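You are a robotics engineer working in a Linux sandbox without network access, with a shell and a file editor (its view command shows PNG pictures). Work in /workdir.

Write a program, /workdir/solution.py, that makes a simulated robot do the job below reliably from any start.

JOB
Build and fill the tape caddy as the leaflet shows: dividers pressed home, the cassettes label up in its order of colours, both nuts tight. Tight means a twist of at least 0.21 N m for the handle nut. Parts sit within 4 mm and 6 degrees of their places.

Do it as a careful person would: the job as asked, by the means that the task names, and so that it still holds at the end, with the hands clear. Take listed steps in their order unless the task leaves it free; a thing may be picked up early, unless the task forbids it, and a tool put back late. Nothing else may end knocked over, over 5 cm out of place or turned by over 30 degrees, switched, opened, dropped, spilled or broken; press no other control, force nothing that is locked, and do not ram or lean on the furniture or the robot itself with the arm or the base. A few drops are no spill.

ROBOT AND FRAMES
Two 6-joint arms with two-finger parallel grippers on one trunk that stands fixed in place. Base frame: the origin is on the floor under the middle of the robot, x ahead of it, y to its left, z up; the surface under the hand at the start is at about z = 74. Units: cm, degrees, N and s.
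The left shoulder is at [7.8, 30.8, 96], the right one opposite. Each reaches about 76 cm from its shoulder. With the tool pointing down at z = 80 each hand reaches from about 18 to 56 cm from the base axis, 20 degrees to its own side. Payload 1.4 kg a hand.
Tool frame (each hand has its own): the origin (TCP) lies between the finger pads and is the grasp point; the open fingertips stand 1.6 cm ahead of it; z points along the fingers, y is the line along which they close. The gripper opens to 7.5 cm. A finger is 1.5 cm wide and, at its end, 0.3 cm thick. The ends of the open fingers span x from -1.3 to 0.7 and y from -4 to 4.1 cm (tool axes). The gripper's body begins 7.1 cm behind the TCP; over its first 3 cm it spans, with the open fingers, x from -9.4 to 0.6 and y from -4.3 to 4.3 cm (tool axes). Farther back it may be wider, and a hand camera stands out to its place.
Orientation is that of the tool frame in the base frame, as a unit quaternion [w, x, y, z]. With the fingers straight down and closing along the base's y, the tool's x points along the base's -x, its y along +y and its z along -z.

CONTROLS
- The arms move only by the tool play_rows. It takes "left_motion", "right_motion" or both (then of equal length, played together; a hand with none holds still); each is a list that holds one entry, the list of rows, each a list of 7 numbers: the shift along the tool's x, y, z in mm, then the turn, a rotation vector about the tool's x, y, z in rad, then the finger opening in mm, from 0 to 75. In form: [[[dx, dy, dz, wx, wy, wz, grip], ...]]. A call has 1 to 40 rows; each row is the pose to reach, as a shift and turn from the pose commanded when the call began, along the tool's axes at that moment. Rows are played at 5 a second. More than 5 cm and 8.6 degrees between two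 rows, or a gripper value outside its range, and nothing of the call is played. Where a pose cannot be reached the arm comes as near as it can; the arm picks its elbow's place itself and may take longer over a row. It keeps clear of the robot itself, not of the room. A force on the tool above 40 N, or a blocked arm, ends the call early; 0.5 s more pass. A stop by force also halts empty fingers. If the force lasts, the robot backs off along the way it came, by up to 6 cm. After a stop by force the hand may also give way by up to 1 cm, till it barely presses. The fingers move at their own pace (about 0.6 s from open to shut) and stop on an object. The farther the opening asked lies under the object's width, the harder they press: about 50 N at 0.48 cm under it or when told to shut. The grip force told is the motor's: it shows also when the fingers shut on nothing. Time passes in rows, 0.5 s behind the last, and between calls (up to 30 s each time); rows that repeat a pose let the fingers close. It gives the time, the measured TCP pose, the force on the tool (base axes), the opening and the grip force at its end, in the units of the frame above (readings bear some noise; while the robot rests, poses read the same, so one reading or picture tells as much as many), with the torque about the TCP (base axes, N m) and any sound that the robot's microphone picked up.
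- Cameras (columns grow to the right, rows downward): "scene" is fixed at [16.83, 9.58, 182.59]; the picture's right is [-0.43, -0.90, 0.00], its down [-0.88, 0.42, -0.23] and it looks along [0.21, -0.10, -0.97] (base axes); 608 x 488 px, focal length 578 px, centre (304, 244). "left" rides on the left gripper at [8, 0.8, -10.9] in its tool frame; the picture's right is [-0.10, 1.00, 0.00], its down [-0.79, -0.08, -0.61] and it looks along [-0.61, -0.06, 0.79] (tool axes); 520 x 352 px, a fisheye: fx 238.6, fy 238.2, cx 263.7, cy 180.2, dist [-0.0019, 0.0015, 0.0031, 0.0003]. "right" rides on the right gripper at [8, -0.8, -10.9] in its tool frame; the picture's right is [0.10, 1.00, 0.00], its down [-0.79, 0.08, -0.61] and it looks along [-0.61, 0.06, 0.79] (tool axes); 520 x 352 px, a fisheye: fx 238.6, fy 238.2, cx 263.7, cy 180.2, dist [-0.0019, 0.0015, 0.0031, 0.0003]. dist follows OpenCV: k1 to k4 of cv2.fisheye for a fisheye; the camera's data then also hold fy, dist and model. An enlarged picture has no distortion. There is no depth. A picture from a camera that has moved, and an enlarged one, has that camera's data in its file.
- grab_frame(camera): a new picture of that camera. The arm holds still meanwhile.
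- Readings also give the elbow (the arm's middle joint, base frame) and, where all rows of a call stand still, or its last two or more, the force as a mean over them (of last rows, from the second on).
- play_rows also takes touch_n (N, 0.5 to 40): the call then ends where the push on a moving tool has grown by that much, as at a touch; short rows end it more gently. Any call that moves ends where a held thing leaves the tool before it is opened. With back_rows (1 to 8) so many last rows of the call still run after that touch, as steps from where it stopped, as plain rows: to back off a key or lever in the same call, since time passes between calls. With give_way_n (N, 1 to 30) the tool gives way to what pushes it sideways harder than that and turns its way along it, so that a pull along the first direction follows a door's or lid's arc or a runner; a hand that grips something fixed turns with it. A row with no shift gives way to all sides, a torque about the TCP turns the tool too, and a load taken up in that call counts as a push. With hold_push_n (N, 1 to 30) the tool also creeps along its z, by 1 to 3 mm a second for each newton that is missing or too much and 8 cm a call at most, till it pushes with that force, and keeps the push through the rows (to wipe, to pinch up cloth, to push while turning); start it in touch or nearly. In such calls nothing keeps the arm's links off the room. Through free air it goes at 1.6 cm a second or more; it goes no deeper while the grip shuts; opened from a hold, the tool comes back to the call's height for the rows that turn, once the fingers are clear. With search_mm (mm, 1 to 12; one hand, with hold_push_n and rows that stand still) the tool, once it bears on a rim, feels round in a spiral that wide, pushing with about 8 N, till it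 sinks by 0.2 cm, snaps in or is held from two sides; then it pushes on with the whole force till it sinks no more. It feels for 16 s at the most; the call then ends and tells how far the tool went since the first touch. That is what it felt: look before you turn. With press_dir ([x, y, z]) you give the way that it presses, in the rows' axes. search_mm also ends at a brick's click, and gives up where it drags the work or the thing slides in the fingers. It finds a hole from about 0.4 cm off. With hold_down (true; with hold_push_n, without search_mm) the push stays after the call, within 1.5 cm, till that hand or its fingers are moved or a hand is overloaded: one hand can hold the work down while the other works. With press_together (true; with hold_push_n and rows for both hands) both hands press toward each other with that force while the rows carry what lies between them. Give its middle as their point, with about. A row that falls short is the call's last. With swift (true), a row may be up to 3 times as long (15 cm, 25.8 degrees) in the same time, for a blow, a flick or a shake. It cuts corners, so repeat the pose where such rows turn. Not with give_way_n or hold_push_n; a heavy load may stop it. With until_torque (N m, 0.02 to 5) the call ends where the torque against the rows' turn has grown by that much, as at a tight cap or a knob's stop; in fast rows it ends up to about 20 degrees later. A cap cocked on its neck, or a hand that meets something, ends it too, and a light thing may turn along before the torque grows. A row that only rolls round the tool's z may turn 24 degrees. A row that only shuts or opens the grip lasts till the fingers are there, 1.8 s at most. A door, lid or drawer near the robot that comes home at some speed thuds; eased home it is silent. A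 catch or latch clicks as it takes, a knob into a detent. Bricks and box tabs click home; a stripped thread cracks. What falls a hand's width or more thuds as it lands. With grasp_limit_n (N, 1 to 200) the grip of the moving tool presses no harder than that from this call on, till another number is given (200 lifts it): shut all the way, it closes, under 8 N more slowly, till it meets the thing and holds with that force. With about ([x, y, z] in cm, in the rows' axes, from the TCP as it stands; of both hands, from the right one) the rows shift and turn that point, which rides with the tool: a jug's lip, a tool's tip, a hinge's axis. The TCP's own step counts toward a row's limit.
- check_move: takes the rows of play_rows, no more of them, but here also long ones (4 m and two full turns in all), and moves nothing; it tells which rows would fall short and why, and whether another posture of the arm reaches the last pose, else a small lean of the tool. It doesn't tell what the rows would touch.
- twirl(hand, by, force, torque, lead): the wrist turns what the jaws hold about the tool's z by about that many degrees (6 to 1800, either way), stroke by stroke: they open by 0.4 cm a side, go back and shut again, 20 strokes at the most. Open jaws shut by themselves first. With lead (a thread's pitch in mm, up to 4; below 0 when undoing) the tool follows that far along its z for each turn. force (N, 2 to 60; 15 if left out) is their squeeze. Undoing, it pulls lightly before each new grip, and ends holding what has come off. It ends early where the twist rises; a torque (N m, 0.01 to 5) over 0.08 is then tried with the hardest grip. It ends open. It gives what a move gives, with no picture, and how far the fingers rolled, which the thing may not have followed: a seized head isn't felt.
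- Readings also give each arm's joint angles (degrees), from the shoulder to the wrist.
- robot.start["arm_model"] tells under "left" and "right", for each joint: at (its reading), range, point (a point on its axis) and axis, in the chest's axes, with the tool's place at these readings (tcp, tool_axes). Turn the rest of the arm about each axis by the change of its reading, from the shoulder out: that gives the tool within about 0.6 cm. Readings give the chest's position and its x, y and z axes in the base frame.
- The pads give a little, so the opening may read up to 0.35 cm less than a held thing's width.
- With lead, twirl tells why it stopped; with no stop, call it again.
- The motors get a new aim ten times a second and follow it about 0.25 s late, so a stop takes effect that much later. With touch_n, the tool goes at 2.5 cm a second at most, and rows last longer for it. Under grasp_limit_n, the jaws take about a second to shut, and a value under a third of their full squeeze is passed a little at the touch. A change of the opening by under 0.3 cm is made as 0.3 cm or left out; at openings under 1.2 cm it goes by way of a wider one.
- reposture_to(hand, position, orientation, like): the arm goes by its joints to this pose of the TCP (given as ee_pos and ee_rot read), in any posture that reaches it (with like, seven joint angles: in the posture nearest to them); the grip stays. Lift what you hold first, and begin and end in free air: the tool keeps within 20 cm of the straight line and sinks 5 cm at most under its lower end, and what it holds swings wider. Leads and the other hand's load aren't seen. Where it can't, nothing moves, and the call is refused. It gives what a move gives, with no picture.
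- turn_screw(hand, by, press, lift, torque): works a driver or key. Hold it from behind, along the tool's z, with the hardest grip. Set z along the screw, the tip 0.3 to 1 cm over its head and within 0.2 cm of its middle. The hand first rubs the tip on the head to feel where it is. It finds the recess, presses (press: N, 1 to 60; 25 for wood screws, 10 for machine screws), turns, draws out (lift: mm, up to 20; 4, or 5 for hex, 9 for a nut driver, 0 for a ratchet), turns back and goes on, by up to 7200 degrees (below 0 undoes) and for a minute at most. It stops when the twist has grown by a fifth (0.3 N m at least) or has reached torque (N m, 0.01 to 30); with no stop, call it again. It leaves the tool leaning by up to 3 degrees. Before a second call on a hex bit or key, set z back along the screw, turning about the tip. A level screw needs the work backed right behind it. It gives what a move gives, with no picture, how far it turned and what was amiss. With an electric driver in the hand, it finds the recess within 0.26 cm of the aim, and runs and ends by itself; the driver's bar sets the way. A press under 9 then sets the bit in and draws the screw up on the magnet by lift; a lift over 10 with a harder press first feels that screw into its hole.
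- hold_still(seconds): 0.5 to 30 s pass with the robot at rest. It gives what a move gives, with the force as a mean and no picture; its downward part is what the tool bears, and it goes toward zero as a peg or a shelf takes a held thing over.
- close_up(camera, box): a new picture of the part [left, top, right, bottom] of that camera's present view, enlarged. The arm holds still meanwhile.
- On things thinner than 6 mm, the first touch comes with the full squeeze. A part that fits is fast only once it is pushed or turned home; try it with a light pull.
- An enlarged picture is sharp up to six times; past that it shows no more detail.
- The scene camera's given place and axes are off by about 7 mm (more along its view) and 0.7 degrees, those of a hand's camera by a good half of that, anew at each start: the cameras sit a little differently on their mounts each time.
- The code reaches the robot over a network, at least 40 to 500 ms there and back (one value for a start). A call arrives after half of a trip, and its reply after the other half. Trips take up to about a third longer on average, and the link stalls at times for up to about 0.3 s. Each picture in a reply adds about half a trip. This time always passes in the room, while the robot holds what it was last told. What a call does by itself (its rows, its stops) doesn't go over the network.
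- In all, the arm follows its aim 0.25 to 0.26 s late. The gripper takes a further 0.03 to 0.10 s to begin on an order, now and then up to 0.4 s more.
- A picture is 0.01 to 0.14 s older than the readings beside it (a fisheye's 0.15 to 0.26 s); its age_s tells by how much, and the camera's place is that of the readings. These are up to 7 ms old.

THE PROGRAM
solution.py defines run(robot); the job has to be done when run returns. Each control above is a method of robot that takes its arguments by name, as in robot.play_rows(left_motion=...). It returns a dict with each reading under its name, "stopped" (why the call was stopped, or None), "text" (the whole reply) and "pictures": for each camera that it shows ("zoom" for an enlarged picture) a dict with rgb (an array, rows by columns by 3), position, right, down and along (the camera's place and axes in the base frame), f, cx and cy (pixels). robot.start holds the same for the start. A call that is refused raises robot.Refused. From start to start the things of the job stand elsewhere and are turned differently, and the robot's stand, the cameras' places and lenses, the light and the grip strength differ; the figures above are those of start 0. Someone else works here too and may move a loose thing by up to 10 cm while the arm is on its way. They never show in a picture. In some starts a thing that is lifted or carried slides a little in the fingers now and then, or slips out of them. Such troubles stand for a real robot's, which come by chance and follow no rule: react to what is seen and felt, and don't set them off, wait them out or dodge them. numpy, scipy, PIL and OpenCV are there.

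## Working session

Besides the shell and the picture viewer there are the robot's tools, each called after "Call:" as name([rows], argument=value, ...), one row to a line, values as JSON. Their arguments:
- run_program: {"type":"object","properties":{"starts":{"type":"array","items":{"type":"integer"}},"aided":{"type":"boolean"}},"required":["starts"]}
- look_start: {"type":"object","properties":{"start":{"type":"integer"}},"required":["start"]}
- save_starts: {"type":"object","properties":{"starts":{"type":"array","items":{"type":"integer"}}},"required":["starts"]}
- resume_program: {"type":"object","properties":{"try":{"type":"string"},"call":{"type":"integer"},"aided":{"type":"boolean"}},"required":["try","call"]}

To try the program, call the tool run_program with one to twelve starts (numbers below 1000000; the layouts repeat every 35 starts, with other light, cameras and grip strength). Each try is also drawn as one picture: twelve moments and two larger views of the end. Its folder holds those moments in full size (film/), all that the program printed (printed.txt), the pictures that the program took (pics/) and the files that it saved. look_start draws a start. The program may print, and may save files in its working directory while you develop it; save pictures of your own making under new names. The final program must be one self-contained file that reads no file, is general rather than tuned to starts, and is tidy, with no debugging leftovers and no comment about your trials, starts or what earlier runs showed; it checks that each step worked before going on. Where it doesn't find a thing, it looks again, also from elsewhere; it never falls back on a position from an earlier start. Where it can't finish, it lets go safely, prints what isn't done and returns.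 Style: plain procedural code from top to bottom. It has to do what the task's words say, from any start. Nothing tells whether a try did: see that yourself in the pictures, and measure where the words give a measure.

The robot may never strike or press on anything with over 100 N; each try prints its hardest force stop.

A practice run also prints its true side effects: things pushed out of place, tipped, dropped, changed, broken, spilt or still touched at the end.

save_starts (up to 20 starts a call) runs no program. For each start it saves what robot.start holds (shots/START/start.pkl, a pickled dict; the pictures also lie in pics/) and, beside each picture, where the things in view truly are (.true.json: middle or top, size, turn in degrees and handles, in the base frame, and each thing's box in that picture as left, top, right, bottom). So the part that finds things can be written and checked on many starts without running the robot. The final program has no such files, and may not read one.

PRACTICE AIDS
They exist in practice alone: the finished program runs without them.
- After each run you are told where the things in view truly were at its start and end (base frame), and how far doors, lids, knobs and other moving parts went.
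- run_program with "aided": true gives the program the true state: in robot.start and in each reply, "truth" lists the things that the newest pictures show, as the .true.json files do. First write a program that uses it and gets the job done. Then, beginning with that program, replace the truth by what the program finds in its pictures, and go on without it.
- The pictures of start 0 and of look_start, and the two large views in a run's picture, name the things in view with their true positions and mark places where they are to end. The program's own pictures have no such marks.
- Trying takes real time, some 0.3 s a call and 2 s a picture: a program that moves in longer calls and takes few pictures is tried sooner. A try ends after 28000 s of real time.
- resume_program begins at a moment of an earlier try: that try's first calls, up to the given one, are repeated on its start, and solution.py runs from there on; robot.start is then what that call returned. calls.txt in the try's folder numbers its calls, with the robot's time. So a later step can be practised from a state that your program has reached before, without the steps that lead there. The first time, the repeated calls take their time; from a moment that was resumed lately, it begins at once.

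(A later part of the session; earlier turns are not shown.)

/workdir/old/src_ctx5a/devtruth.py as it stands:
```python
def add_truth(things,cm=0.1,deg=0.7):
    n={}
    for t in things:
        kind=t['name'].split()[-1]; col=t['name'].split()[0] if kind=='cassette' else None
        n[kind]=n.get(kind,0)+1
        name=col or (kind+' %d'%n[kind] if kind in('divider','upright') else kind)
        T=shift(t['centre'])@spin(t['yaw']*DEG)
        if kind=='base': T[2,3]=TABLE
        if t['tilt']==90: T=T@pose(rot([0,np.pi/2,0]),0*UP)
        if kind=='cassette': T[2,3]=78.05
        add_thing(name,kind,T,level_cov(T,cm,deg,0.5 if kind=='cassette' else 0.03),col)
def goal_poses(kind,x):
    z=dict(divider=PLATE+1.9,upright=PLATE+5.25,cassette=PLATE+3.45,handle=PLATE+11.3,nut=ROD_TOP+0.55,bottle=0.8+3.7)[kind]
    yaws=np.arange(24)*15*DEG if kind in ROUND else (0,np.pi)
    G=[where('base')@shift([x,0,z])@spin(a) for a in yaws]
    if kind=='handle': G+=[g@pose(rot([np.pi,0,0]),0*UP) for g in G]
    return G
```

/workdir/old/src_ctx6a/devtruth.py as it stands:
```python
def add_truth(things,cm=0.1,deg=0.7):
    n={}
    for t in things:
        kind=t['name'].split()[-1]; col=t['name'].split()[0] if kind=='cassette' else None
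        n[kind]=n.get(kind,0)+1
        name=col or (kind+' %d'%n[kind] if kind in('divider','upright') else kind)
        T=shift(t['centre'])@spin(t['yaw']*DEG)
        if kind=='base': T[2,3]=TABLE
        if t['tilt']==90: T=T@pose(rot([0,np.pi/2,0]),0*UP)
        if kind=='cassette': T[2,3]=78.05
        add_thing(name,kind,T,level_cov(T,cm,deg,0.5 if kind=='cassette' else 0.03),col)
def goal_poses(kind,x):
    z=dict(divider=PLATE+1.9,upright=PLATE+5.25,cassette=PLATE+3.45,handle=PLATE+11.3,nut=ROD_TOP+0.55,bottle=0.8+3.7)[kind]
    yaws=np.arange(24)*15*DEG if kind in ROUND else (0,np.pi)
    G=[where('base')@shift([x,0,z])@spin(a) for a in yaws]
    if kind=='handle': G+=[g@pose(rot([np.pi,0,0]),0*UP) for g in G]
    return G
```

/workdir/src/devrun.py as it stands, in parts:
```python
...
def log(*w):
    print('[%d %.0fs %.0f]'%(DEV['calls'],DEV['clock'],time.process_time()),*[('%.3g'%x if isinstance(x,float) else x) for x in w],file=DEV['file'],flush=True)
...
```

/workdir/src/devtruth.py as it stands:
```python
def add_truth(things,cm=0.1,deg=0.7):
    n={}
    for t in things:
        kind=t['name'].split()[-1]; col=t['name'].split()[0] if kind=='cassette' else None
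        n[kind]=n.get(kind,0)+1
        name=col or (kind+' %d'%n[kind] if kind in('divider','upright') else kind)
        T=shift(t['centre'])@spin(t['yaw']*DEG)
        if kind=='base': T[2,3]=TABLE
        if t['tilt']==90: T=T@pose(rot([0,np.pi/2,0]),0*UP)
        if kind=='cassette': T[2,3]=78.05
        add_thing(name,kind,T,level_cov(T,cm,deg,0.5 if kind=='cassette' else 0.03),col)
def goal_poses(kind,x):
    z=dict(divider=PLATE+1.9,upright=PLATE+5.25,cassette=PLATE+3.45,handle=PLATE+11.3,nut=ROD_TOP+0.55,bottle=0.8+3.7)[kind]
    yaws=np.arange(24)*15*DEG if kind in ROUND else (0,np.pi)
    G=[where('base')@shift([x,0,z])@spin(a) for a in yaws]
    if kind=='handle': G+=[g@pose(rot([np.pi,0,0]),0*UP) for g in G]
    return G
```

```bash
cd /workdir && cat src/fit.py src/screw.py src/job.py src/devrun.py src/devjob.py src/exp13.py
```

```text
# ---------------------------------------------------------------- fitting a part to the base

def lower_corners(name):
    corners = corners_of(name)
    return corners[np.argsort(corners[:, 2])[:4]]


def doubt(name):
    """The standard error, sideways, of a held part's lower corners against the base."""
    T, _, cov = relative("base", name)
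    J = [T[:2, :3] @ np.c_[np.eye(3), -np.cross(np.eye(3), p)] for p in apply(inv(where(name)), lower_corners(name))]
    return max(np.linalg.eigvalsh(j @ cov @ j.T).max() for j in J) ** 0.5


def tool_for(name, seat, height=0.0):
    """The tool's pose that holds a part so high over its seat."""
    return up(height) @ where("base") @ seat @ inv(VALUE[name])


def height_over(name, seat):
    return relative("base", name)[0][2, 3] - seat[2, 3] + bent(PARENT[name])


def watch(name, seat):
    """Bring the free hand's camera to where it sees a held part from the side. Tells whether it got there."""
    hand, points = PARENT[name], corners_of(name)
    own = unit((points.mean(0) - where(hand + " camera")[:3, 3]) * [1, 1, 0])
    ARM[hand]["claims"] = [solve_exactly(hand, tool_for(name, seat, h)) for h in (0, 3)]
    ARM[other(hand)]["grip"] = 75.0
    q = find_view(other(hand), points, (20, 34), lambda sight: 3 * (sight @ own) ** 2, [name], (15, 60))
    there = q is not None and go(other(hand), q)
    ARM[hand]["claims"] = []
    return there


def sight_in(name, seat, cameras):
    """Measure where a part stands against the base. Tells whether the last camera found it."""
    for camera in cameras:
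        points = np.vstack([corners_of(name), lower_corners(name) - 2.0 * UP])
        if camera in HANDS:
            look(camera, ["base"], points, 200)
        verdicts = look(camera, ["base", name], points, 40 if camera == "scene" else 20)
        log("sighted", camera, "doubt %.3f" % doubt(name), offset(seat, relative("base", name)[0]) * [1, 1, 1, 57, 57, 57])
    return verdicts[name]


def bear_down(hand, point, forces, travel):
    """Push a point of the tool straight down, harder and harder, till something snaps or gives way by travel.
    Tells whether it did either."""
    top, rest, snaps = apply(where(hand), point)[2] + bent(hand), ARM[hand]["joints"], ROOM["snaps"]
    for force in forces:
        reply = push(hand, rest, point, force)
        sunk = top - apply(where(hand), point)[2] - bent(hand)
        done = ROOM["snaps"] > snaps or sunk > travel
        log("push", force, sunk, ARM[hand]["force"], reply.get("heard"))
        if done or reply["stopped"] or ARM[hand]["force"][2] > 31:
            break
    relax(hand)
    return done


def press_top(hand, name, most):
    """Press on the middle of a part's top with the shut fingertips, which hover over it."""
    set_grip(hand, 0, grasp_limit_n=20)
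    R = where(hand)[:3, :3]
    tip = np.array([-np.clip(4 * R[2, 0], -0.55, 0.55), 0, 1.6])
    top = where(name)[:3, 3] * [1, 1, 0] + corners_of(name)[:, 2].max() * UP
    T = pose(R, top - R @ tip)
    if workable(hand, T, PICK_PATH[:1], name, 0.0):
        nudge(hand, up(0.7) @ T)
        settle(hand, up(0.7) @ T, tip[None], 0.1)
        free = feel(hand)
        for _ in range(8):
            sink(hand, 0.25, 0.2, T)
            if touching(hand, free):
                bear_down(hand, tip, range(6, most, 4), 1.2)
                break
        rise(hand, 2.5)
    set_grip(hand, 4)


def astray(name):
    """How far a part that was let go lies from its seat, as a share of what is allowed."""
    T = inv(THING[name]["seat"]) @ relative("base", name)[0]
    turn = np.arccos(min(T[2, 2], 1)) if THING[name]["kind"] in ROUND else np.linalg.norm(rotvec(T[:3, :3]))
    return max(np.linalg.norm(T[:3, 3]) / 0.35, turn / (5 * DEG))


def inspect(name, hand):
    """Look from the side whether a part sits on its seat, without taking that for granted."""
    for distances in ((16, 28), (22, 36)):
        q = find_view(hand, corners_of(name), distances, hidden=[name], slopes=(25, 55))
        if q is not None and reach(hand, q):
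            loosen(name, variances([0.05, 0.05, 0.3], [2, 2, 1]))
            look(hand, ["base"], corners_of(name), 200)
            verdict = look(hand, [name], border=20)[name]
            log("inspected", name, verdict, astray(name))
            if verdict and astray(name) < 1:
                return True
    return False


def finish(name, seat, snaps):
    """Press a divider home, let go of the part and check it. Tells whether it sits as it should."""
    hand, kind = PARENT[name], THING[name]["kind"]
    if kind == "divider" and ROOM["snaps"] == snaps:
        bear_down(hand, VALUE[name][:3, 3], range(8, 32, 4), 0.7)
    THING[name]["seat"] = seat
    let_go(name, "base", seat, variances([0.08, 0.08, 0.2], [1, 1, 30 if kind in ROUND else 0.8]))
    seen = sight_in(name, seat, [hand])
    for _ in range(2):
        if kind == "divider" and ROOM["snaps"] == snaps:
            press_top(hand, name, 48)
    log("FITTED", name, seen, ROOM["snaps"] - snaps, offset(seat, VALUE[name]) * [10, 10, 10, 57, 57, 57])
    if ROOM["snaps"] > snaps or seen and astray(name) < 0.7 and kind != "divider" or inspect(name, hand):
        return True
    attach(name, None)
    loosen(name, variances(0.2, 3))
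    return False


def lower(name, seat, off):
    """Lower a held part, at first so far off its line, till it is on its seat or something stops it.
    Tells whether it got all the way."""
    hand, kind = PARENT[name], THING[name]["kind"]
    free = feel(hand)
    for _ in range(36):
        height = height_over(name, seat)
        if not holding(name) or height < -0.12:
            break
        if touching(hand, free):
            if height < 0.4 or not bear_down(hand, VALUE[name][:3, 3], (5, 10), 0.3):
                break
            continue
        guided = height < ENTRY[kind] - 0.5
        depth = np.clip(height - 1.5, 0.3, 1.3) if guided else 0.28
        sink(hand, depth, 0.3, shift(off * (not guided)) @ tool_for(name, seat))
        log("sink", lag(hand), ARM[hand]["force"], offset(seat, relative("base", name)[0]) * [10, 10, 10, 57, 57, 57])
    return holding(name) and height_over(name, seat) < min(0.45, ENTRY[kind] / 2)


def fit(name, goal):
    """Lower a held part into its seat and let go. Tells whether it went home."""
    hand, kind = PARENT[name], THING[name]["kind"]
    seat, snaps = inv(where("base")) @ goal, ROOM["snaps"]
    beside = kind == "cassette" and abs(seat[0, 3] - MIDDLE) > 2.5 * PITCH
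    aside = where("base")[:3, 0] * np.sign(MIDDLE - seat[0, 3]) * beside

    def line_up(height, tolerance, off):
        settle(hand, shift(off) @ tool_for(name, seat, height), apply(inv(where(hand)), lower_corners(name)), tolerance)

    q = solve_exactly(hand, shift(1.2 * aside) @ tool_for(name, seat, HOVER[kind]))
    there = reach(hand, q, [solve_exactly(hand, tool_for(name, seat))])
    if not check_hold(name) or not there:
        return False
    if not workable(hand, tool_for(name, seat), fitting_path(kind, goal), name, opening_for(kind, THING[name]["width"])):
        log("not workable")
        return False
    sight_in(name, seat, [hand])
    line_up(HOVER[kind], 0.25, aside)
    nudge(hand, shift(0.35 * aside) @ tool_for(name, seat, ENTRY[kind] + 0.55), 0.8)
    for attempt, off in enumerate([(0, 0), (0, 0), (0, 0.17), (0, -0.17), (0, 0), (0.14, 0), (-0.14, 0)]):
        if off == (0, 0):
            sight_in(name, seat, [hand, "scene"])
            if (attempt or doubt(name) > 0.03) and watch(name, seat):
                sight_in(name, seat, [other(hand)])
        off = where("base")[:3, :2] @ off
        line_up(ENTRY[kind] + 0.35, 0.06, off)
        if lower(name, seat, off):
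            return finish(name, seat, snaps)
        if holding(name):
            log("BLOCKED", name, height_over(name, seat))
            sink(hand, height_over(name, seat) - max(lag(hand), 0.2) - ENTRY[kind] - 0.55)
            loosen("base", slack("base", 0.05, 0.15))
        if not check_hold(name) or np.abs(offset(seat, relative("base", name)[0])[3:]).max() > 0.4:
            break
    if holding(name):
        rise(hand, HOVER[kind] - ENTRY[kind])
    return False


def orient(name):
    """Look at a divider's or an upright's end faces till it is known which one has the dowel holes."""
    half = np.array(SIZE[THING[name]["kind"]]) / 2
    for k in range(8):
        if name not in THING or THING[name].get("oriented"):
            return name in THING
        T = where(name)
        hand = nearer_hand(T[:3, 3]) if k % 4 < 3 else other(nearer_hand(T[:3, 3]))
        side = np.sign(T[2, 2]) if abs(T[2, 2]) > 0.7 else np.sign(T[:3, 2] @ (ARM[hand]["foot"] - T[:3, 3])) * (-1) ** k
        face = apply(T, [(0, y, side * half[2]) for y in (-2.6, -1.9, -1.0, 1.0, 1.9, 2.6)])
        q = find_view(hand, face, (16, 32), lambda sight: 15 * np.maximum(0.68 + side * sight @ T[:3, 2], 0), [name], (20, 88))
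        if q is not None and reach(hand, q):
            check_things(hand, [name], border=90, neighbours=True)
            if name in THING and not THING[name].get("oriented"):
                check_things(hand, [name], border=15)
    return False


# ---------------------------------------------------------------- screwing a nut down

NUT_HOME, LEAD, STRIDE, TIGHT = PLATE + 13.1, 0.125, 10 * DEG, 0.36


def best_stroke(name):
    """The hand, the grasp and the angles from and to which a nut on its rod is turned farthest in one go."""
    G, _, cost = grasps("nut")
    some = np.flatnonzero(G[:, 2, 2] < -0.3)
    G, cost, turns = G[some], cost[some], np.arange(0, -72, -1) * STRIDE
    home = where("base") @ shift([VALUE[name][0, 3], 0, NUT_HOME])
    T, boxes, best = (home @ spin(turns[:36]) @ G[:, None]).reshape(-1, 4, 4), obstacles([name]), (0, None)
    for hand in HANDS:
        free = np.minimum(solve(hand, T)[1], solve(hand, up(1.5) @ T)[1]) > 4
        free[free] = np.isfinite(crowd_cost(hand, T[free], np.full(free.sum(), 4.0), [np.eye(4)], boxes))
        free, run = np.tile(free.reshape(-1, 36), 2), np.zeros((len(G), 72))
        for k in range(1, 72):
            run[:, k] = (run[:, k - 1] + 1) * (free[:, k] & free[:, k - 1])
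        score = np.minimum(run, 20) / (cost + 0.5 * (1 + G[:, 2, 2]))[:, None]
        g, k = np.unravel_index(np.argmax(score), score.shape)
        if score[g, k] > best[0]:
            best = (score[g, k], (hand, G[g], turns[k] + run[g, k] * STRIDE, turns[k]))
    return best[1]


def swing(hand, centre, angle):
    """Turn the tool about the plumb line through a point, keeping the lead that the command has in each joint.
    While the fingers are shut, it sinks with the thread."""
    lead = inverse(hand, ARM[hand]["command"])[0] - ARM[hand]["joints"]
    climb = LEAD / (2 * np.pi) * (ARM[hand]["grip"] == 0)
    poses = [up(climb * a) @ about(centre, a) @ where(hand) for a in np.linspace(0, angle, int(abs(angle) / (7 * DEG)) + 2)]
    poses = forward(hand, np.array([solve_exactly(hand, T) for T in poses[1:]]) + lead)[0]
    return play(hand, [*poses, poses[-1]])


def wrench(hand, centre, span):
    """Turn a nut on in small steps with the hardest grip, unless it proves free.
    Gives the highest twist felt, in N m, and the angle turned."""
    set_grip(hand, 0, grasp_limit_n=200)
    peak, turned = 0.0, 0.0
    while peak < TIGHT and turned < min(span, (9 if peak < 0.12 else 70) * DEG):
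        reply = swing(hand, centre, -2.5 * DEG)
        twist = reply[hand + "_wrist_torque"][2] + np.cross(where(hand)[:3, 3] - centre, ARM[hand]["force"])[2] / 100
        peak, turned = max(peak, twist), turned + 2.5 * DEG
        log("twist", twist, ARM[hand]["force"], reply.get("heard"))
    return peak, turned


def tighten(name):
    """Run a nut that sits on its rod down, stroke by stroke, and pull it tight. Tells whether it is."""
    stroke = best_stroke(name)
    if stroke is None:
        return False
    hand, G, first, last = stroke
    tips, tight, pulls = np.array([(0, s * 2.3, 1.5) for s in (-1, 1)]), False, 0

    def tool(angle):
        return where("base") @ shift(VALUE[name][:3, 3]) @ spin(angle) @ G

    ARM[hand]["grip"], planned, top = 46.0, tool(first), VALUE[name][2, 3]
    hover = up(hover_height(hand, planned, 1.5)) @ planned
    if not reach(hand, solve_exactly(hand, hover), [solve_exactly(hand, tool(a)) for a in np.linspace(first, last, 5)]):
        return False
    settle(hand, hover, tips, 0.25)
    for turns in np.arange(0, 12, (first - last) / (2 * np.pi)):
        loosen(name, variances([0.01, 0.01, 0.08], 0.1))
        loosen("base", slack("base", 0.03, 0.1))
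        look(hand, ["base"], corners_of(name), 200)
        gone, height = look(hand, [name], border=20)[name] is False, VALUE[name][2, 3]
        log("NUT", turns, VALUE[name][:3, 3], where("base")[:3, 3])
        if gone or np.linalg.norm((tool(first) - planned)[:2, 3]) > 1 or height > max(top - LEAD * (turns - 3) / 2, NUT_HOME + 0.3):
            break
        settle(hand, tool(first), tips, 0.13)
        centre, peak, turned = where(name)[:3, 3], 0, 0
        if height < NUT_HOME + 0.22:
            peak, turned = wrench(hand, centre, first - last)
            pulls += peak > 0.28
            tight = peak > TIGHT or pulls > 2
        if peak < 0.2:
            set_grip(hand, 0, grasp_limit_n=18)
            if height > SEAT["nut"] - 0.2:
                sink(hand, 0.15)
            swing(hand, centre, last - first + turned)
        set_grip(hand, 4.6)
        if tight:
            break
        swing(hand, centre, first - last if peak < 0.2 else turned)
    rise(hand, hover_height(hand, where(hand), 2.5))
    return tight


# ---------------------------------------------------------------- the job

def refresh():
    """See whether the loose things still are where they were, and search for those that aren't."""
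    loose = [name for name in THING if PARENT[name] is None and name != "leaflet"]
    for name in loose:
        loosen(name, slack(name, 0.02, 0.1))
    check_things("scene", loose)
    for name in [name for name in LAST_SEEN if name not in THING]:
        search([name], LAST_SEEN[name])


def install(name, x):
    """Bring a part to its seat at x along the base, with as many regrasps as it takes. Tells whether it is there."""
    setbacks = 0
    while setbacks < 9:
        if not holding(name):
            refresh()
        if name not in THING and not search([name], LAST_SEEN.get(name)):
            return False
        if THING[name]["kind"] in ("divider", "upright") and not orient(name):
            setbacks += 3
            continue
        cost, steps = plan_fitting(name, x, whim=0.25 * setbacks)
        log("PLAN", name, cost, [(s[0], float(s[3]), s[4][:3, 3].round(1).tolist()) for s in steps])
        if not steps:
            return False
        hand, start, G, width, goal = steps[0]
        if not holding(name) and not pick(name, hand, start, G, width):
            log("SETBACK pick")
            setbacks += 1
        elif len(steps) > 1:
            setbacks += 0.3 if put(name, goal) else 1
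        elif fit(name, goal):
            return True
        else:
            log("SETBACK fit")
            setbacks += 1
    return False


def do_step(names, seats):
    """Fit like parts to their seats, each to one that is near it. Gives the names of those left over."""
    names, seats, failed = list(names), list(seats), []
    while names and len(failed) < 2 * len(names) + 1:
        places = apply(where("base"), [(x, 0, 0) for x in seats])
        cost = np.array([[(np.sum((where(name)[:2, 3] - place[:2]) ** 2) if name in THING else 1e4)
                          + 1e4 * failed.count((name, x)) for place, x in zip(places, seats)] for name in names])
        name, x = min(((cost[i, k], names[i], seats[k]) for i, k in zip(*linear_sum_assignment(cost))))[1:]
        if install(name, x) and (name not in NUTS or any(tighten(name) for _ in range(3))):
            names.remove(name)
            seats.remove(x)
            log("DONE", name)
        else:
            log("FAILED", name)
            failed.append((name, x))
            if holding(name):
                return names
        checkpoint()
    return names


def steps_for(order):
    rods = [MIDDLE - ROD, MIDDLE + ROD]
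    return [(DIVIDERS, [MIDDLE + PITCH * (k - 2.5) for k in range(6)]), (UPRIGHTS, rods),
            *[([colour], [MIDDLE + PITCH * (k - 3)]) for k, colour in enumerate(order)],
            (["handle"], [MIDDLE]), (NUTS, rods), (["bottle"], [RECESS])]


import sys,pickle,time,os,traceback
np.set_printoptions(precision=2,suppress=True,linewidth=200)
DEV=dict(n=0,calls=0,t0=time.time(),clock=0,file=None,rec=[])
def log(*w):
    print('[%d %.0fs %.0f]'%(DEV['calls'],DEV['clock'],time.process_time()),*[('%.3g'%x if isinstance(x,float) else x) for x in w],file=DEV['file'],flush=True)
def bgr(pic,scale=1): return cv2.resize(np.ascontiguousarray(pic['rgb'][...,::-1]),None,fx=scale,fy=scale,interpolation=cv2.INTER_CUBIC if scale>=1 else cv2.INTER_AREA)
def dots(im,uv,scale=1,col=(0,0,255),r=14):
    for u in uv: cv2.circle(im,(int(((u[0]+.5)*scale-.5)*16),int(((u[1]+.5)*scale-.5)*16)),r,col,-1,cv2.LINE_AA,4)
    return im
def draw(pic,names=None,scale=1,im=None,col=(0,0,255),step=9.0):
    if im is None: im=bgr(pic,scale)
    for n in names or THING:
        T=relative(pic['camera']+' camera',n)[0]
        m=edge_samples(pic,T,THING[n]['shape'],surroundings(pic,[n]),step)
        dots(im,project(pic,apply(T,m['X'])),scale,col)
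    return im
def keep(pic,names,tag=''):
    im=draw(pic,names) if names else bgr(pic); cv2.putText(im,'%d %s %s'%(DEV['calls'],pic['camera'],tag),(4,16),0,0.55,(255,0,255),2)
    cv2.imwrite('o%04d.jpg'%DEV['calls'],im,[1,80])
STATE=lambda:(VALUE,BLOCK,PARENT,THING,FILTER,ARM,ROOM,LAST_SEEN)
def dump(pic,names):
    if DEV.get('dump') and len(names)>1: pickle.dump((STATE(),pic,names),open('look%04d.pkl'%DEV['calls'],'wb'))
def checkpoint(tag=''):
    pickle.dump(DEV['rec'],open('rec.pkl','wb'))
    pickle.dump(STATE(),open('state%04d.pkl'%DEV['calls'],'wb')); log('checkpoint',tag)
def restore(path):
    for d,s in zip(STATE(),pickle.load(open(path,'rb'))): d.clear(); d.update(s)
    DEV['calls']=int(path[-8:-4])
class Spy:
    def __init__(s,robot): s.r=robot; s.start=robot.start; s.Refused=robot.Refused
    def __getattr__(s,name):
        f=getattr(s.r,name)
        def call(**kw):
            r=f(**kw); DEV['calls']+=1; DEV['clock']=r.get('clock',DEV['clock'])
            if 'truth' in r: DEV['truth']=r['truth']
            odd={k:v for k,v in r.items() if not k.startswith(('left_','right_','chest')) and 'joints allow' not in k and 'cx and cy' not in k and not k.startswith('stopped in') and k not in('clock','pictures','text','truth','taken','stops so far') and v is not None}
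            if name=='play_rows':
                h='left' if 'left_motion' in kw else 'right'; row=np.array(kw[h+'_motion'][0][-1]); C=moved(ARM[h]['command'],np.r_[row[:3]/10,row[3:6]])
                DEV['rec'].append((DEV['calls'],h,sys._getframe(2).f_code.co_name,sys._getframe(3).f_code.co_name,C,read_pose(r,h),r.get(h+'_mean force',r[h+'_force']),r[h+'_wrist_torque'],r[h+'_finger_gap']))
            if odd: log(name,'ODD',odd)
            return r
        return call
def dev_begin(robot):
    DEV['file']=open('log.txt','w'); LINK['robot']=Spy(robot)
def rest_of_job():
    for names,seats in steps_for(ROOM['order']):
        done=[n for n in names if PARENT.get(n)=='base' and n in THING]
        for n in done:
            if n in NUTS and VALUE[n][2,3]>15.2: log('TIGHT',tighten(n))
        seats=[x for x in seats if not any(abs(VALUE[n][0,3]-x)<1 for n in done)]
        left=do_step([n for n in names if n not in done],seats)
        if left: log('LEFT',left); print('LEFT',left)
        if any(ARM[h]['held'] for h in HANDS): break
    for h in HANDS: park(h)
    checkpoint('end')
def run(robot):
    dev_begin(robot)
    try:
        if RESUME: restore(RESUME); take_in(robot.start) if 'left_ee_pos' in robot.start else 0
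        else:
            start_filter(robot.start); ROOM['order']=survey()
            log('ORDER',ROOM['order'],'missing',[n for n in LOOSE if n not in THING]); checkpoint()
        if ROOM['order']: rest_of_job()
    except Exception: log('CRASH',traceback.format_exc()); print('CRASH'); checkpoint('crash')
RESUME=None
def show(tag):
    for h in HANDS:
        d=offset(ARM[h]['command'],forward(h,ARM[h]['joints'])[0]); print(tag,h,d[:3],np.degrees(d[3:]),np.degrees(ARM[h]['joints']).round(0),ARM[h]['gap'])
def anchor(hand):
    T=forward(hand,ARM[hand]['joints'])[0]; x,y,z,w=Rotation.from_matrix(T[:3,:3]).as_quat(); q=np.degrees(ARM[hand]['joints'])
    c=DEV['clock']
    r=take_in(LINK['robot'].reposture_to(hand=hand,position=T[:3,3].tolist(),orientation=[w,x,y,z],like=np.insert(q,2,0).tolist()))
    print('took',DEV['clock']-c,r['text'][:300].replace('\n',' | '))
    ARM[hand]['command']=T
def run(robot):
    dev_begin(robot); start_filter(robot.start)
    ROOM.update(lens=robot.start['pictures']['scene']); map_table(adopt(ROOM['lens'],'scene'))
    h='right'; set_grip(h,3); show('start')
    q=ARM[h]['joints'].copy(); q2=q.copy(); q2[3]=100*DEG
    r=play(h,list(forward(h,between(q,q2,1.5))[0])); print(r['text'][:400]); show('short')
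    play(h,[ARM[h]['command']]*3); show('still')
    anchor(h); show('anchored'); play(h,[ARM[h]['command']]*3); show('still')
    r=play(h,list(forward(h,between(ARM[h]['joints'],q,1.5))[0])); show('back')
    anchor('left'); show('left anchored'); anchor(h); show('again')
    q2=q.copy(); q2[5]=125*DEG
    r=play(h,list(forward(h,between(q,q2,1.0))[0])); show('short')
    anchor(h); show('anchored')
    r=play(h,list(forward(h,between(ARM[h]['joints'],q,1.0))[0])); show('back')
```

```bash
cd /workdir && cat lg.sh rng.sh && ls runs | tail -20 && cat > t60.py <<'E'
import glob,re,sys
for f in sorted(glob.glob('runs/%s_*/log.txt'%sys.argv[1])):
    name=None; ev=[]
    for l in open(f):
        w=l.split()
        if len(w)<4: continue
        k=w[3]
        if k=='PLAN': name=l.split('PLAN')[1].split()[0]; 
        if k=='push' and name not in('divider',): ev.append('%s:push%s(%s)'%(name,w[4],w[5]))
        if k in('BLOCKED',) and name!='divider': ev.append('%s:BLOCKED%s'%(name,w[-1]))
    print(f.split('/')[1],' '.join(ev)[:900])
E
python t60.py 024
```

```text
#!/bin/bash
# lg.sh run [pattern-to-drop]
grep -Ev "${2:-track|settled|sighted|checkpoint|put |sink|holes|gripped}" /workdir/runs/$1/log.txt | cut -c1-${3:-200}
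#!/bin/bash
# rng.sh run from to [drop] [width]
awk -F'[][ ]' -v a=$2 -v b=$3 '$2>=a && $2<=b' /workdir/runs/$1/log.txt | grep -Ev "${4:-checkpoint}" | cut -c1-${5:-190}
017_start0
018_start0
019_start0
020_start0
021_start0
022_start0
023_start0
024_start1
024_start10
024_start12
024_start13
024_start14
024_start3
024_start4
024_start5
024_start6
024_start7
024_start8
024_start9
025_start0
024_start1 blue:push5(0.217) blue:push10(0.223) blue:BLOCKED3.81 blue:push5(-0.0645) blue:push10(-0.0744) blue:BLOCKED3.82 nut:push5(0.0827) nut:push10(0.0589) nut:BLOCKED0.508
024_start10 purple:push5(0.103) purple:push10(0.257) purple:BLOCKED3.72 purple:push5(0.188) purple:push10(0.157) purple:BLOCKED3.7 black:push5(1.05) nut:push5(0.176) nut:push10(1.02)
024_start12 upright:push5(-0.0022) upright:push10(0.139) upright:BLOCKED13.2 upright:push5(0.0467) upright:push10(0.119) upright:BLOCKED13.2 upright:push5(0.167) upright:push10(0.193) upright:BLOCKED13.2 upright:push5(0.0781) upright:push10(0.24) upright:BLOCKED13.1 upright:push5(0.0359) upright:push10(0.239) upright:BLOCKED13.2 upright:push5(0.0584) upright:push10(0.333) upright:push5(0.0838) upright:push10(0.484) upright:push5(0.0303) upright:push10(0.498) upright:push5(0.141) upright:push10(0.522) upright:push5(0.173) upright:push10(0.607) upright:push5(0.0283) upright:push10(0.753) upright:push5(0.236) upright:push10(0.593) upright:push5(0.238) upright:push10(0.735) upright:push5(0.122) upright:push10(0.511) upright:push5(0.106) upright:push10(0.652) upright:push5(0.135) upright:push10(0.716) upright:push5(0.148) upright:push10(1.03) upright:push5(0.046) upright:push10(2.86) upright:push5(0.202)
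024_start13 red:push5(-0.0253) red:push10(0.0227) red:BLOCKED3.88 blue:push5(0.188) blue:push10(0.201) blue:BLOCKED0.673 blue:push5(0.838)
024_start14 red:push5(-0.0886) red:push10(-0.0425) red:BLOCKED3.92 yellow:push5(0.104) yellow:push10(0.323) yellow:push5(0.147) yellow:push10(0.402) yellow:push5(0.176) yellow:push10(0.578) yellow:push5(0.141) yellow:push10(0.509) yellow:push5(0.213) yellow:push10(0.449) yellow:push5(0.225) yellow:push10(0.329) yellow:push5(0.278) yellow:push10(0.341) yellow:push5(0.139) yellow:push10(0.323) yellow:push5(0.213) yellow:push10(0.378) yellow:push5(-0.0731) yellow:push10(-0.0155) yellow:BLOCKED3.81 yellow:push5(0.0576) yellow:push10(1.49)
024_start3 
024_start4 
024_start5 yellow:push5(0.18) yellow:push10(0.85) yellow:push5(0.742) yellow:push5(0.944)
024_start6 upright:push5(0.705) orange:push5(0.522) bottle:push5(-0.823) bottle:push10(-0.209) bottle:BLOCKED1.6 bottle:push5(-0.755) bottle:push10(-0.147) bottle:BLOCKED1.64 bottle:push5(-0.684) bottle:push10(-0.124) bottle:BLOCKED1.36 bottle:push5(-0.675) bottle:push10(-0.0299) bottle:BLOCKED1.67 bottle:push5(-0.738) bottle:push10(-0.0859) bottle:BLOCKED1.72 bottle:push5(-0.697) bottle:push10(-0.0243) bottle:BLOCKED1.53 bottle:push5(-0.734) bottle:push10(-0.113) bottle:BLOCKED1.69 bottle:push5(-0.817) bottle:push10(-0.0841) bottle:BLOCKED1.57 bottle:push5(-0.741) bottle:push10(-0.392) bottle:BLOCKED1.36 bottle:push5(-0.719) bottle:push10(-0.099) bottle:BLOCKED1.66 bottle:push5(-0.626) bottle:push10(-0.0783) bottle:BLOCKED1.51 bottle:push5(-0.63) bottle:push10(-0.0703) bottle:BLOCKED1.47 bottle:push5(-0.598) bottle:push10(0.0448) bottle:BLOCKED1.44 bottle:push5(-0.751) bottle:push10(-0.06) bottle:
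024_start7 nut:push5(0.0768) nut:push10(0.0251) nut:BLOCKED0.521
024_start8 red:push5(0.183) red:push10(0.114) red:BLOCKED3.11 red:push5(0.127) red:push10(0.318) nut:push5(-0.0157) nut:push10(0.12) nut:BLOCKED0.957 nut:push5(-0.0144) nut:push10(-0.0517) nut:BLOCKED0.879 nut:push5(0.0674) nut:push10(0.0982) nut:BLOCKED1 nut:push5(-0.0911) nut:push10(0.0217) nut:BLOCKED0.842 nut:push5(-0.106) nut:push10(-0.0459) nut:BLOCKED0.89 nut:push5(-0.0952) nut:push10(-0.118) nut:BLOCKED0.854 nut:push5(-0.0236) nut:push10(-0.0222) nut:BLOCKED0.936 nut:push5(-0.0447) nut:push10(-0.131) nut:BLOCKED1.04 nut:push5(-0.105) nut:push10(-0.0311) nut:BLOCKED0.932 nut:push5(0.16) nut:push10(0.0453) nut:BLOCKED0.967 nut:push5(-0.0459) nut:push10(0.0381) nut:BLOCKED0.945 nut:push5(-0.0962) nut:push10(-0.0793) nut:BLOCKED0.893 nut:push5(0.109) nut:push10(0.0289) nut:BLOCKED0.852 nut:push5(-0.00522) nut:push10(-0.00938) nut:BLOCKED0.813
024_start9 
```

```bash
cd /workdir && for s in 4 6 7; do grep -h "twist\|NUT" runs/024_start$s/log.txt | awk '{ if ($4=="NUT") printf "\nNUT %s %s %s %s | ", $5,$6,$7,$8; else printf "%s ", $5 }' | tail -22 | cut -c1-200; echo; done | grep -v "| $"
```

```text
NUT 5.56 [-14.46 0.03 15.17] | 0.0395 0.0261 0.0183 0.0192 
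NUT 6.11 [-14.47 0.03 15.08] | 0.216 0.238 0.286 0.387 
NUT 5.67 [ 9.55 0.01 | 0.0522 0.00568 0.0264 0.0597 
NUT 6 [ 9.55 0.01 | 0.0302 0.0572 0.0609 0.0484 
NUT 6.33 [ 9.54 0. | 0.159 0.148 0.239 0.246 0.252 0.35 0.386 

NUT 4.44 [-14.48 0.03 15.32] | 0.05 0.0291 0.0303 0.0497 
NUT 5 [-14.47 0.03 15.27] | 0.0756 -0.0266 0.0584 0.00922 
NUT 5.56 [-14.47 0.03 15.19] | 0.0382 0.0287 0.0501 0.0596 
NUT 6.11 [-14.47 0.03 15.12] | 0.237 0.288 0.379 
NUT 4.44 [ 9.61 -0.06 | 0.046 0.0286 0.0399 0.0598 
NUT 5 [ 9.6 -0.06 | 0.0472 0.0238 0.0069 0.0532 
NUT 5.56 [ 9.6 -0.06 | 0.000144 0.0194 -0.0403 0.0365 
NUT 6.11 [ 9.6 -0.06 | 0.198 0.211 0.269 0.35 0.43 

NUT 4.72 [-14.45 0. 15.3 | 0.013 0.0738 0.0478 0.033 
NUT 5.19 [-14.45 0.01 15.23] | 0.0134 0.0565 0.0214 0.0109 
NUT 5.67 [-14.45 0.01 15.2 | 0.00341 0.041 0.0157 0.0138 
NUT 6.14 [-14.46 0.01 15.13] | 0.238 0.296 0.358 0.395 
NUT 4.28 [ 9.55 -0.03 | 0.0143 0.0528 0.0726 0.0489 
NUT 4.67 [ 9.54 -0.03 | 0.0688 -0.0064 0.0407 0.0405 
NUT 5.06 [ 9.53 -0.04 | 0.0257 0.0504 0.0437 0.0338 
NUT 5.44 [ 9.53 -0.04 | 0.0494 0.0361 -0.0178 0.0602 
NUT 5.83 [ 9.52 -0.04 | 0.0593 0.0379 0.0683 0.0326 
NUT 6.22 [ 9.51 -0.04 | 0.269 0.186 0.288 0.354 0.477 
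```

```bash
cd /workdir && grep -n "PLAN blue\|DONE blue" runs/024_start8/log.txt | cut -c1-150; awk '/PLAN blue/,/DONE blue/' runs/024_start8/log.txt | cut -c1-170 | tail -62
```

```text
958:[785 1205s 59] PLAN blue 2.27 [('left', 1.7, [54.8, -11.3, 79.5])]
1007:[830 1265s 61] DONE blue
[785 1205s 59] PLAN blue 2.27 [('left', 1.7, [54.8, -11.3, 79.5])]
[787 1210s 59] track left blue share 0.854 48 surprise 1.63 [-0.08 -0.06  0.07 -0.19  0.08 -0.27] 
[787 1210s 59] track left rack share 0.867 30 surprise 1.43 [ 0.04  0.02 -0.02  0.03 -0.01  0.08] 
[787 1210s 59] track left handle share 1 32 surprise 1.95 [ 0.03 -0.08 -0.02 -0.02  0.01 -0.03] 
[787 1210s 60] track left upright 2 share 0.833 30 surprise 1.28 [ 0.04 -0.01 -0.02  0.01 -0.02 -0.02] 
[787 1210s 60] track left divider 6 share 0.812 16 surprise 2 [ 0.01 -0.01 -0.04  0.08  0.17  0.22] 
[787 1210s 60] track left nut 1 share 1 24 surprise 0.115 [-0.03  0.04 -0.02  0.    0.01 -0.  ] 
[787 1210s 60] track left orange share 0.911 45 surprise 1.04 [-0.01 -0.01 -0.   -0.01  0.   -0.15] 
[787 1210s 60] track left yellow share 0.958 48 surprise 0.0789 [ 0.    0.   -0.   -0.02  0.01  0.03] 
[787 1210s 60] track left black share 0.783 46 surprise 1.31 [-0.01 -0.02 -0.01 -0.04  0.02  0.09] 
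[789 1212s 60] track left blue share 0.976 124 surprise 2.04 [-0.11 -0.05  0.06 -0.16  0.04 -0.25] 
[789 1212s 60] track left nut 1 share 0.885 26 surprise 1.81 [-0.    0.1  -0.04 -0.02 -0.12 -0.09] 
[789 1212s 60] track left orange share 0.983 121 surprise 0.998 [ 0.01 -0.01 -0.    0.04 -0.06  0.14] 
[789 1212s 60] settled 0 0.0876 [0.9 0.2 0.7]
[794 1217s 60] track left blue share 0.977 171 surprise 11.6 [ 0.16 -0.02  0.03  0.05 -0.13  0.19] 
[794 1217s 60] settled 0 0.0857 [-0.3  0.3  1.8]
[795 1220s 60] gripped blue 1.67 1.7
[797 1222s 60] track left blue share 0.786 112 surprise 2.74 [ 0.07 -0.    0.07 -0.01 -0.07  0.27] 
[800 1233s 60] track left blue share 0.802 111 surprise 0.137 [-0.   -0.01 -0.01  0.09 -0.03 -0.01] 
[801 1233s 60] track left base share 0.911 90 surprise 2.9 [ 0.14  0.01 -0.05  0.02 -0.02  0.26] 
[802 1233s 60] track left base share 0.821 39 surprise 0.51 [-0.   -0.01  0.01 -0.04 -0.01  0.01] 
[802 1233s 60] track left blue share 0.776 98 surprise 0.59 [-0.    0.01  0.01  0.01 -0.   -0.01] 
[802 1233s 60] sighted left doubt 0.029 [-0.02  0.23  7.92  0.25 -0.24 -0.55]
[803 1235s 60] settled 1 0.089 [-2.   2.7 -1.5]
[805 1237s 60] track left base share 0.75 116 surprise 4.49 [ 0.02  0.04  0.01 -0.    0.12  0.21] 
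[806 1237s 61] track left base share 0.852 27 surprise 0.243 [-0.    0.    0.   -0.02 -0.02 -0.02] 
[806 1237s 61] track left blue share 0.75 96 surprise 0.317 [-0.   -0.01  0.    0.01  0.01 -0.01] 
[806 1237s 61] sighted left doubt 0.025 [ 0.13  0.06  4.12  0.55 -0.24 -0.14]
[807 1237s 61] track scene base share 0.763 118 surprise 0.5 [-0.01  0.02  0.02  0.01 -0.02  0.01] 
[807 1237s 61] sighted scene doubt 0.025 [ 0.13  0.06  4.12  0.55 -0.23 -0.15]
[812 1244s 61] settled 5 0.0524 [ 3.2 -3.  -0.9]
[813 1245s 61] sink -0.464 [ 1.5 -0.3  0.1] [-0.05  1.26 38.73 -0.06 -0.02  0.12]
[814 1246s 61] sink -0.195 [-2.7  1.5 -0.4] [-0.12  0.38 38.71 -0.17  0.07  0.09]
[815 1247s 61] sink -0.0956 [-2.3  3.9 -1.2] [-0.32 -1.65 36.95 -0.23  0.32  0.12]
[816 1248s 61] sink -0.173 [-0.2  0.  -0.7] [-0.08  0.46 33.23 -0.07  0.07  0.11]
[817 1249s 61] sink -0.164 [-0.4 -0.1 -0.2] [ 0.25  0.35 30.53 -0.07  0.15 -0.03]
[818 1251s 61] sink 0.0138 [0.5 0.7 0.2] [-0.75 -0.03 19.3  -0.06  0.14 -0.02]
[819 1252s 61] sink -0.266 [ 0.7 -1.1 -1.5] [ 0.11  0.47 12.11  0.06  0.04  0.02]
[820 1253s 61] sink -0.238 [-2.1  3.  -0.8] [-0.39 -0.71  9.48 -0.06  0.14 -0.02]
[821 1255s 61] sink 0.00314 [ 0.7 -0.3 -1.2] [-1.27 -2.32  8.97 -0.2   0.12 -0.02]
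[822 1256s 61] sink 0.0565 [ 1.6 -1.8  0.2] [-1.25 -3.4   6.99 -0.83  0.12  0.18]
[823 1257s 61] sink 0.181 [-1.5  1.9 -0.5] [-0.57 -2.7   5.08 -0.67  0.03  0.23]
[824 1258s 61] sink 0.284 [-1.5  0.9  0.7] [ 1.25 -2.36  2.99 -0.53  0.05  0.25]
[825 1260s 61] sink 0.374 [-0.9  0.1  5.8] [ 0.52 -1.    0.71 -0.31  0.04  0.15]
[829 1265s 61] track left base share 0.765 115 surprise 4.8 [-0.12  0.01  0.1  -0.04  0.02 -0.18] 
[830 1265s 61] track left base share 0.915 47 surprise 4.26 [ 0.01  0.02 -0.03  0.1  -0.02 -0.02] 
[830 1265s 61] track left blue share 0.82 128 surprise 4.7 [-0.12 -0.04  0.14  0.14  0.13 -0.24] 
[830 1265s 61] sighted left doubt 0.081 [-0.05 -0.1   0.19  0.02  0.13 -0.18]
[830 1265s 61] FITTED blue True 0 [-0.49 -0.98  1.89  0.02  0.13 -0.18]
[830 1265s 61] DONE blue
```

```bash
cd /workdir && cat > t61.py <<'E'
import glob,re,sys,numpy as np,collections
D=collections.defaultdict(list); E=dict(divider=1.1, upright=13.4, cassette=3.8, handle=2.9, nut=0.6, bottle=1.2)
for f in sorted(glob.glob('runs/%s_*/log.txt'%sys.argv[1])):
    name=None; cur=[]
    for l in open(f):
        w=l.split()
        if len(w)<4: continue
        k=w[3]
        if k=='PLAN': name=w[4] if w[4] in E else 'cassette'; cur=[]
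        if k=='sink':
            v=np.array(l.split('[')[-1].split(']')[0].split(),float); cur.append(v)
        if k=='BLOCKED': cur=[]
        if k=='FITTED' and cur:
            c=np.array(cur); c[:,2]=np.abs(c[:,2]); m=c[:,2]<10*(E[name]-0.3 if name!='cassette' else 0.8)
            if m.any(): D[name].append(np.r_[np.abs(c[m,:2]).max(0),c[-1,2],np.abs(c[m,3:]).max()])
np.set_printoptions(precision=1,suppress=True,linewidth=200)
for k,v in D.items():
    v=np.array(v); print(k,len(v)); print(np.percentile(v,[50,80,90,97,100],axis=0).T)
E
python t61.py 024
```

```text
divider 66
[[0.7 1.1 1.3 1.5 2.2]
 [0.7 1.  1.2 1.8 2.6]
 [0.5 0.7 0.9 1.3 1.4]
 [0.3 0.6 0.7 1.  1.1]]
upright 20
[[ 1.   1.2  1.4  2.7  4.2]
 [ 0.9  1.2  1.6 24.3 54.2]
 [ 0.7  1.   1.4  2.8  4.4]
 [ 0.4  0.5  0.6  5.5 11.9]]
cassette 73
[[ 0.8  1.1  1.3  1.5  7.8]
 [ 0.8  1.5  2.   3.2 38. ]
 [ 0.6  1.1  1.9  3.   4.5]
 [ 0.3  0.5  0.8  1.5  8.1]]
handle 12
[[1.  1.1 1.2 1.5 1.7]
 [0.7 0.9 1.  1.2 1.3]
 [0.8 1.4 1.9 2.6 2.9]
 [0.3 0.4 0.4 0.5 0.5]]
nut 19
[[0.3 0.5 0.9 2.1 2.8]
 [0.5 1.  1.1 1.9 2.7]
 [0.3 1.  1.7 2.1 2.1]
 [0.3 0.5 0.6 1.  1.3]]
bottle 8
[[1.2 1.7 2.1 2.4 2.6]
 [0.6 0.9 0.9 0.9 0.9]
 [0.6 1.  1.2 1.4 1.5]
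 [0.3 0.7 1.  1.2 1.2]]
```

```bash
cd /workdir && awk '/FITTED nut/,/FAILED/' runs/024_start8/log.txt | grep -v "track\|twist\|sink\|push\|sighted" | cut -c1-190 | head -70; sed -n 1,200p dev.py | head -80
```

```text
[1081 1584s 74] FITTED nut 1 True 0 [ 0.07 -0.13 -0.18 -0.28 -0.08  0.11]
[1082 1588s 74] settled 0 0.146 [-2.9  1.8  0.3]
[1084 1588s 74] NUT 0 [ 9.61 -0.03 15.73] [56.12 -5.69 74.01]
[1086 1591s 74] settled 2 0.115 [ 1.4 -2.9  0.6]
[1093 1605s 74] NUT 0.306 [ 9.62  0.   15.83] [56.09 -5.7  74.01]
[1095 1608s 74] settled 2 0.0396 [-1.5  1.  -0.5]
[1102 1621s 74] NUT 0.611 [ 9.62  0.   15.76] [56.1  -5.72 74.01]
[1103 1623s 74] settled 1 0.14 [ 2.9 -2.3 -0.2]
[1110 1636s 74] NUT 0.917 [ 9.62  0.   15.76] [56.08 -5.71 74.01]
[1111 1638s 74] settled 1 0.0977 [-1.   0.8  0.4]
[1118 1652s 75] NUT 1.22 [ 9.61  0.01 15.68] [56.08 -5.73 74.01]
[1120 1655s 75] settled 2 0.124 [-0.3 -0.2  0.2]
[1127 1668s 75] NUT 1.53 [ 9.61  0.   15.62] [56.1  -5.75 74.01]
[1129 1671s 75] settled 2 0.0597 [ 3.2 -0.7  1.1]
[1136 1684s 75] NUT 1.83 [ 9.61  0.01 15.66] [56.09 -5.76 74.01]
[1138 1687s 75] settled 2 0.0343 [-2.5  1.9  0.4]
[1145 1701s 75] NUT 2.14 [ 9.61  0.   15.57] [56.1  -5.77 74.01]
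[1146 1702s 75] settled 1 0.0813 [0.8 0.6 0.4]
[1152 1715s 75] NUT 2.44 [ 9.61  0.01 15.56] [56.09 -5.76 74.01]
[1155 1718s 75] settled 3 0.0767 [ 0.1  0.3 -0.6]
[1161 1731s 75] NUT 2.75 [ 9.62  0.07 15.44] [56.11 -5.76 74.01]
[1163 1734s 75] settled 2 0.135 [-0.3  1.   0.3]
[1169 1746s 76] NUT 3.06 [ 9.63  0.06 15.42] [56.13 -5.77 74.01]
[1170 1748s 76] settled 1 0.0784 [ 0.6 -0.2  1.1]
[1176 1760s 76] NUT 3.36 [ 9.63  0.06 15.42] [56.13 -5.77 74.01]
[1178 1765s 76] settled 0 0.135 [ 4.  -3.4 -0.2]
[1180 1765s 76] NUT 0 [ 9.63  0.06 15.51] [56.12 -5.69 74.01]
[1181 1767s 76] settled 1 0.0794 [ 1.9 -1.4  0.2]
[1187 1780s 76] NUT 0.306 [ 9.63  0.07 15.43] [56.09 -5.71 74.01]
[1189 1782s 76] settled 2 0.11 [-2.6  1.6 -1. ]
[1195 1794s 77] NUT 0.611 [ 9.63  0.07 15.37] [56.08 -5.72 74.01]
[1195 1794s 77] settled 0 0.0772 [-2.3  2.   0. ]
[1201 1807s 77] NUT 0.917 [ 9.63  0.07 15.37] [56.08 -5.72 74.01]
[1203 1812s 77] settled 0 0.118 [-2.8   2.5  -0.53]
[1205 1812s 77] NUT 0 [ 9.63  0.07 15.33] [56.1  -5.66 74.01]
[1207 1816s 77] settled 2 0.0287 [-1.2  0.6 -0.2]
[1213 1828s 77] NUT 0.306 [ 9.62  0.04 15.32] [56.05 -5.71 74.01]
[1215 1831s 77] settled 2 0.086 [ 1.6 -0.6  0.5]
[1221 1843s 78] NUT 0.611 [ 9.62  0.04 15.32] [56.05 -5.71 74.01]
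[1222 1846s 78] FAILED nut 1
import sys,pickle,json,os,time
MODS='kin state cam shapes parts track look find move plan goal survey act fit screw job'.split()+os.environ.get('MORE','').split()
for _m in MODS:
    exec(compile(open(f'/workdir/src/{_m}.py').read(),f'/workdir/src/{_m}.py','exec'))
np.set_printoptions(precision=3,suppress=True,linewidth=200)
def shot(s): return pickle.load(open(f'/workdir/shots/{s}/start.pkl','rb'))
def bgr(pic,scale=1): return cv2.resize(np.ascontiguousarray(pic['rgb'][...,::-1]),None,fx=scale,fy=scale,interpolation=cv2.INTER_CUBIC if scale>=1 else cv2.INTER_AREA)
def dots(im,uv,scale=1,col=(0,0,255),r=14):
    for u in uv: cv2.circle(im,(int(((u[0]+.5)*scale-.5)*16),int(((u[1]+.5)*scale-.5)*16)),r,col,-1,cv2.LINE_AA,4)
    return im
def draw(pic,names=None,scale=1,im=None,col=(0,0,255),step=7.0):
    if im is None: im=bgr(pic,scale)
    for n in names or THING:
        T=relative(pic['camera']+' camera',n)[0]
        m=edge_samples(pic,T,THING[n]['shape'],surroundings(pic,[n]),step)
        dots(im,project(pic,apply(T,m['X'])),scale,col)
    return im
def sheet(ims,out,cols=4):
    h=max(i.shape[0] for i in ims); w=max(i.shape[1] for i in ims)
    ims=[np.pad(i,((0,h-i.shape[0]),(0,w-i.shape[1]),(0,0))) for i in ims]
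    while len(ims)%cols: ims.append(ims[0]*0)
    cv2.imwrite(out,np.vstack([np.hstack(ims[i:i+cols]) for i in range(0,len(ims),cols)]))
def truth_of(s):
    out=[]
    for c in ('scene','right','left'):
        for t in json.load(open(f'/workdir/shots/{s}/pics/000_{c}.true.json'))['things']:
            if not any(t['centre']==o['centre'] for o in out): out.append(t)
    return out
exec(open('/workdir/src/devtruth.py').read())
def load_state(path='/workdir/v/state0.pkl'):
    for d,s in zip((VALUE,BLOCK,PARENT,THING,FILTER,ARM),pickle.load(open(path,'rb'))): d.clear(); d.update(s)
def sync(l):
    for h in HANDS: note_joints(h,inverse(h,read_pose(l['r'],h))[0]); ARM[h]['gap']=l['r'][h+'_finger_gap']
    return adopt(l['pic'],l['cam'])
def all_points(pic,T,shape,step=12.0):
    P=[]
    for Ts,s in spread_out(shape,T):
        if s['edges']:
            for p,t in outline(s,inv(Ts)[:3,3],step*np.linalg.norm(Ts[:3,3])/pic['f']): P.append(apply(Ts,p))
    return np.vstack(P)
def fit_geometry(views,g,names,rounds=(10,8,6,5,4,3,3),sd=0.3):
    from scipy.spatial import cKDTree
    for reach in rounds:
        H=np.eye(len(names))/sd**2; b=np.zeros(len(names)); store=[]; allm=[]
        for v in views:
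            pic,T=v['pic'],v['T']; make=lambda g:part_shape(v['kind'],v['colour'],g)
            m=edge_samples(pic,T,make(g),v['others'],12.0)
            if len(m['X'])<6: store.append(None); continue
            found,trust,J=edge_offsets(pic,T,m,reach)
            P=apply(T,m['X']); K=[]
            for n in names:
                Q=all_points(pic,T,make({**g,n:g[n]+1e-3})); d,i=cKDTree(Q).query(P)
                k=np.sum((project(pic,Q[i])-project(pic,P))*m['across'],1)/1e-3; k[d>0.02]=0; K.append(k)
            K=np.array(K).T
            w=trust/(1+(found/(0.4*reach))**2)**2/3
            pr=np.linalg.inv(v['cov'])
            A=J.T@(J*w[:,None])+pr; Bm=J.T@(K*w[:,None]); a=J.T@(w*found)-pr@offset(v['T0'],T)
            H+=K.T@(K*w[:,None])-Bm.T@np.linalg.solve(A,Bm); b+=K.T@(w*found)-Bm.T@np.linalg.solve(A,a)
            store.append((A,Bm,a)); allm.append(found[trust>0.3])
        d=np.linalg.solve(H,b)
        for n,x in zip(names,d): g[n]+=x
        for v,s in zip(views,store):
            if s is not None: v['T']=moved(v['T'],np.linalg.solve(s[0],s[2]-s[1]@d))
    print('mad %.2f'%np.median(np.abs(np.concatenate(allm))),' '.join('%s=%.3f(%.3f)'%(n,g[n],s) for n,s in zip(names,np.sqrt(np.diag(np.linalg.inv(H))))))
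    return g
def view_of(pic,n):
    T,H,cov=relative(pic['camera']+' camera',n)
    return dict(pic=pic,T=T,T0=T,cov=cov+variances(0.01,0.03),others=surroundings(pic,[n]),kind=THING[n]['kind'],colour=THING[n]['colour'],name=n)
def survey(s,run='012'):
    d=pickle.load(open(f'/workdir/runs/{run}_start{s}/survey.pkl','rb')); THING.clear(); start_filter(d['start']); return d['pics']
def enter(l):
    for h in HANDS: note_joints(h,l['joints'][h])
    return l['pic']

def log(*w): print(*[('%.3g'%x if isinstance(x,float) else x) for x in w])
def fake_zoom(pics):
    def snap(camera,points=None,border=8):
        if points is None: return pics[0]
        P=apply(inv(where(camera+' camera')),points)
        inside=[p for p in pics[1:] if in_view(p,project(p,P),1).all()]
```

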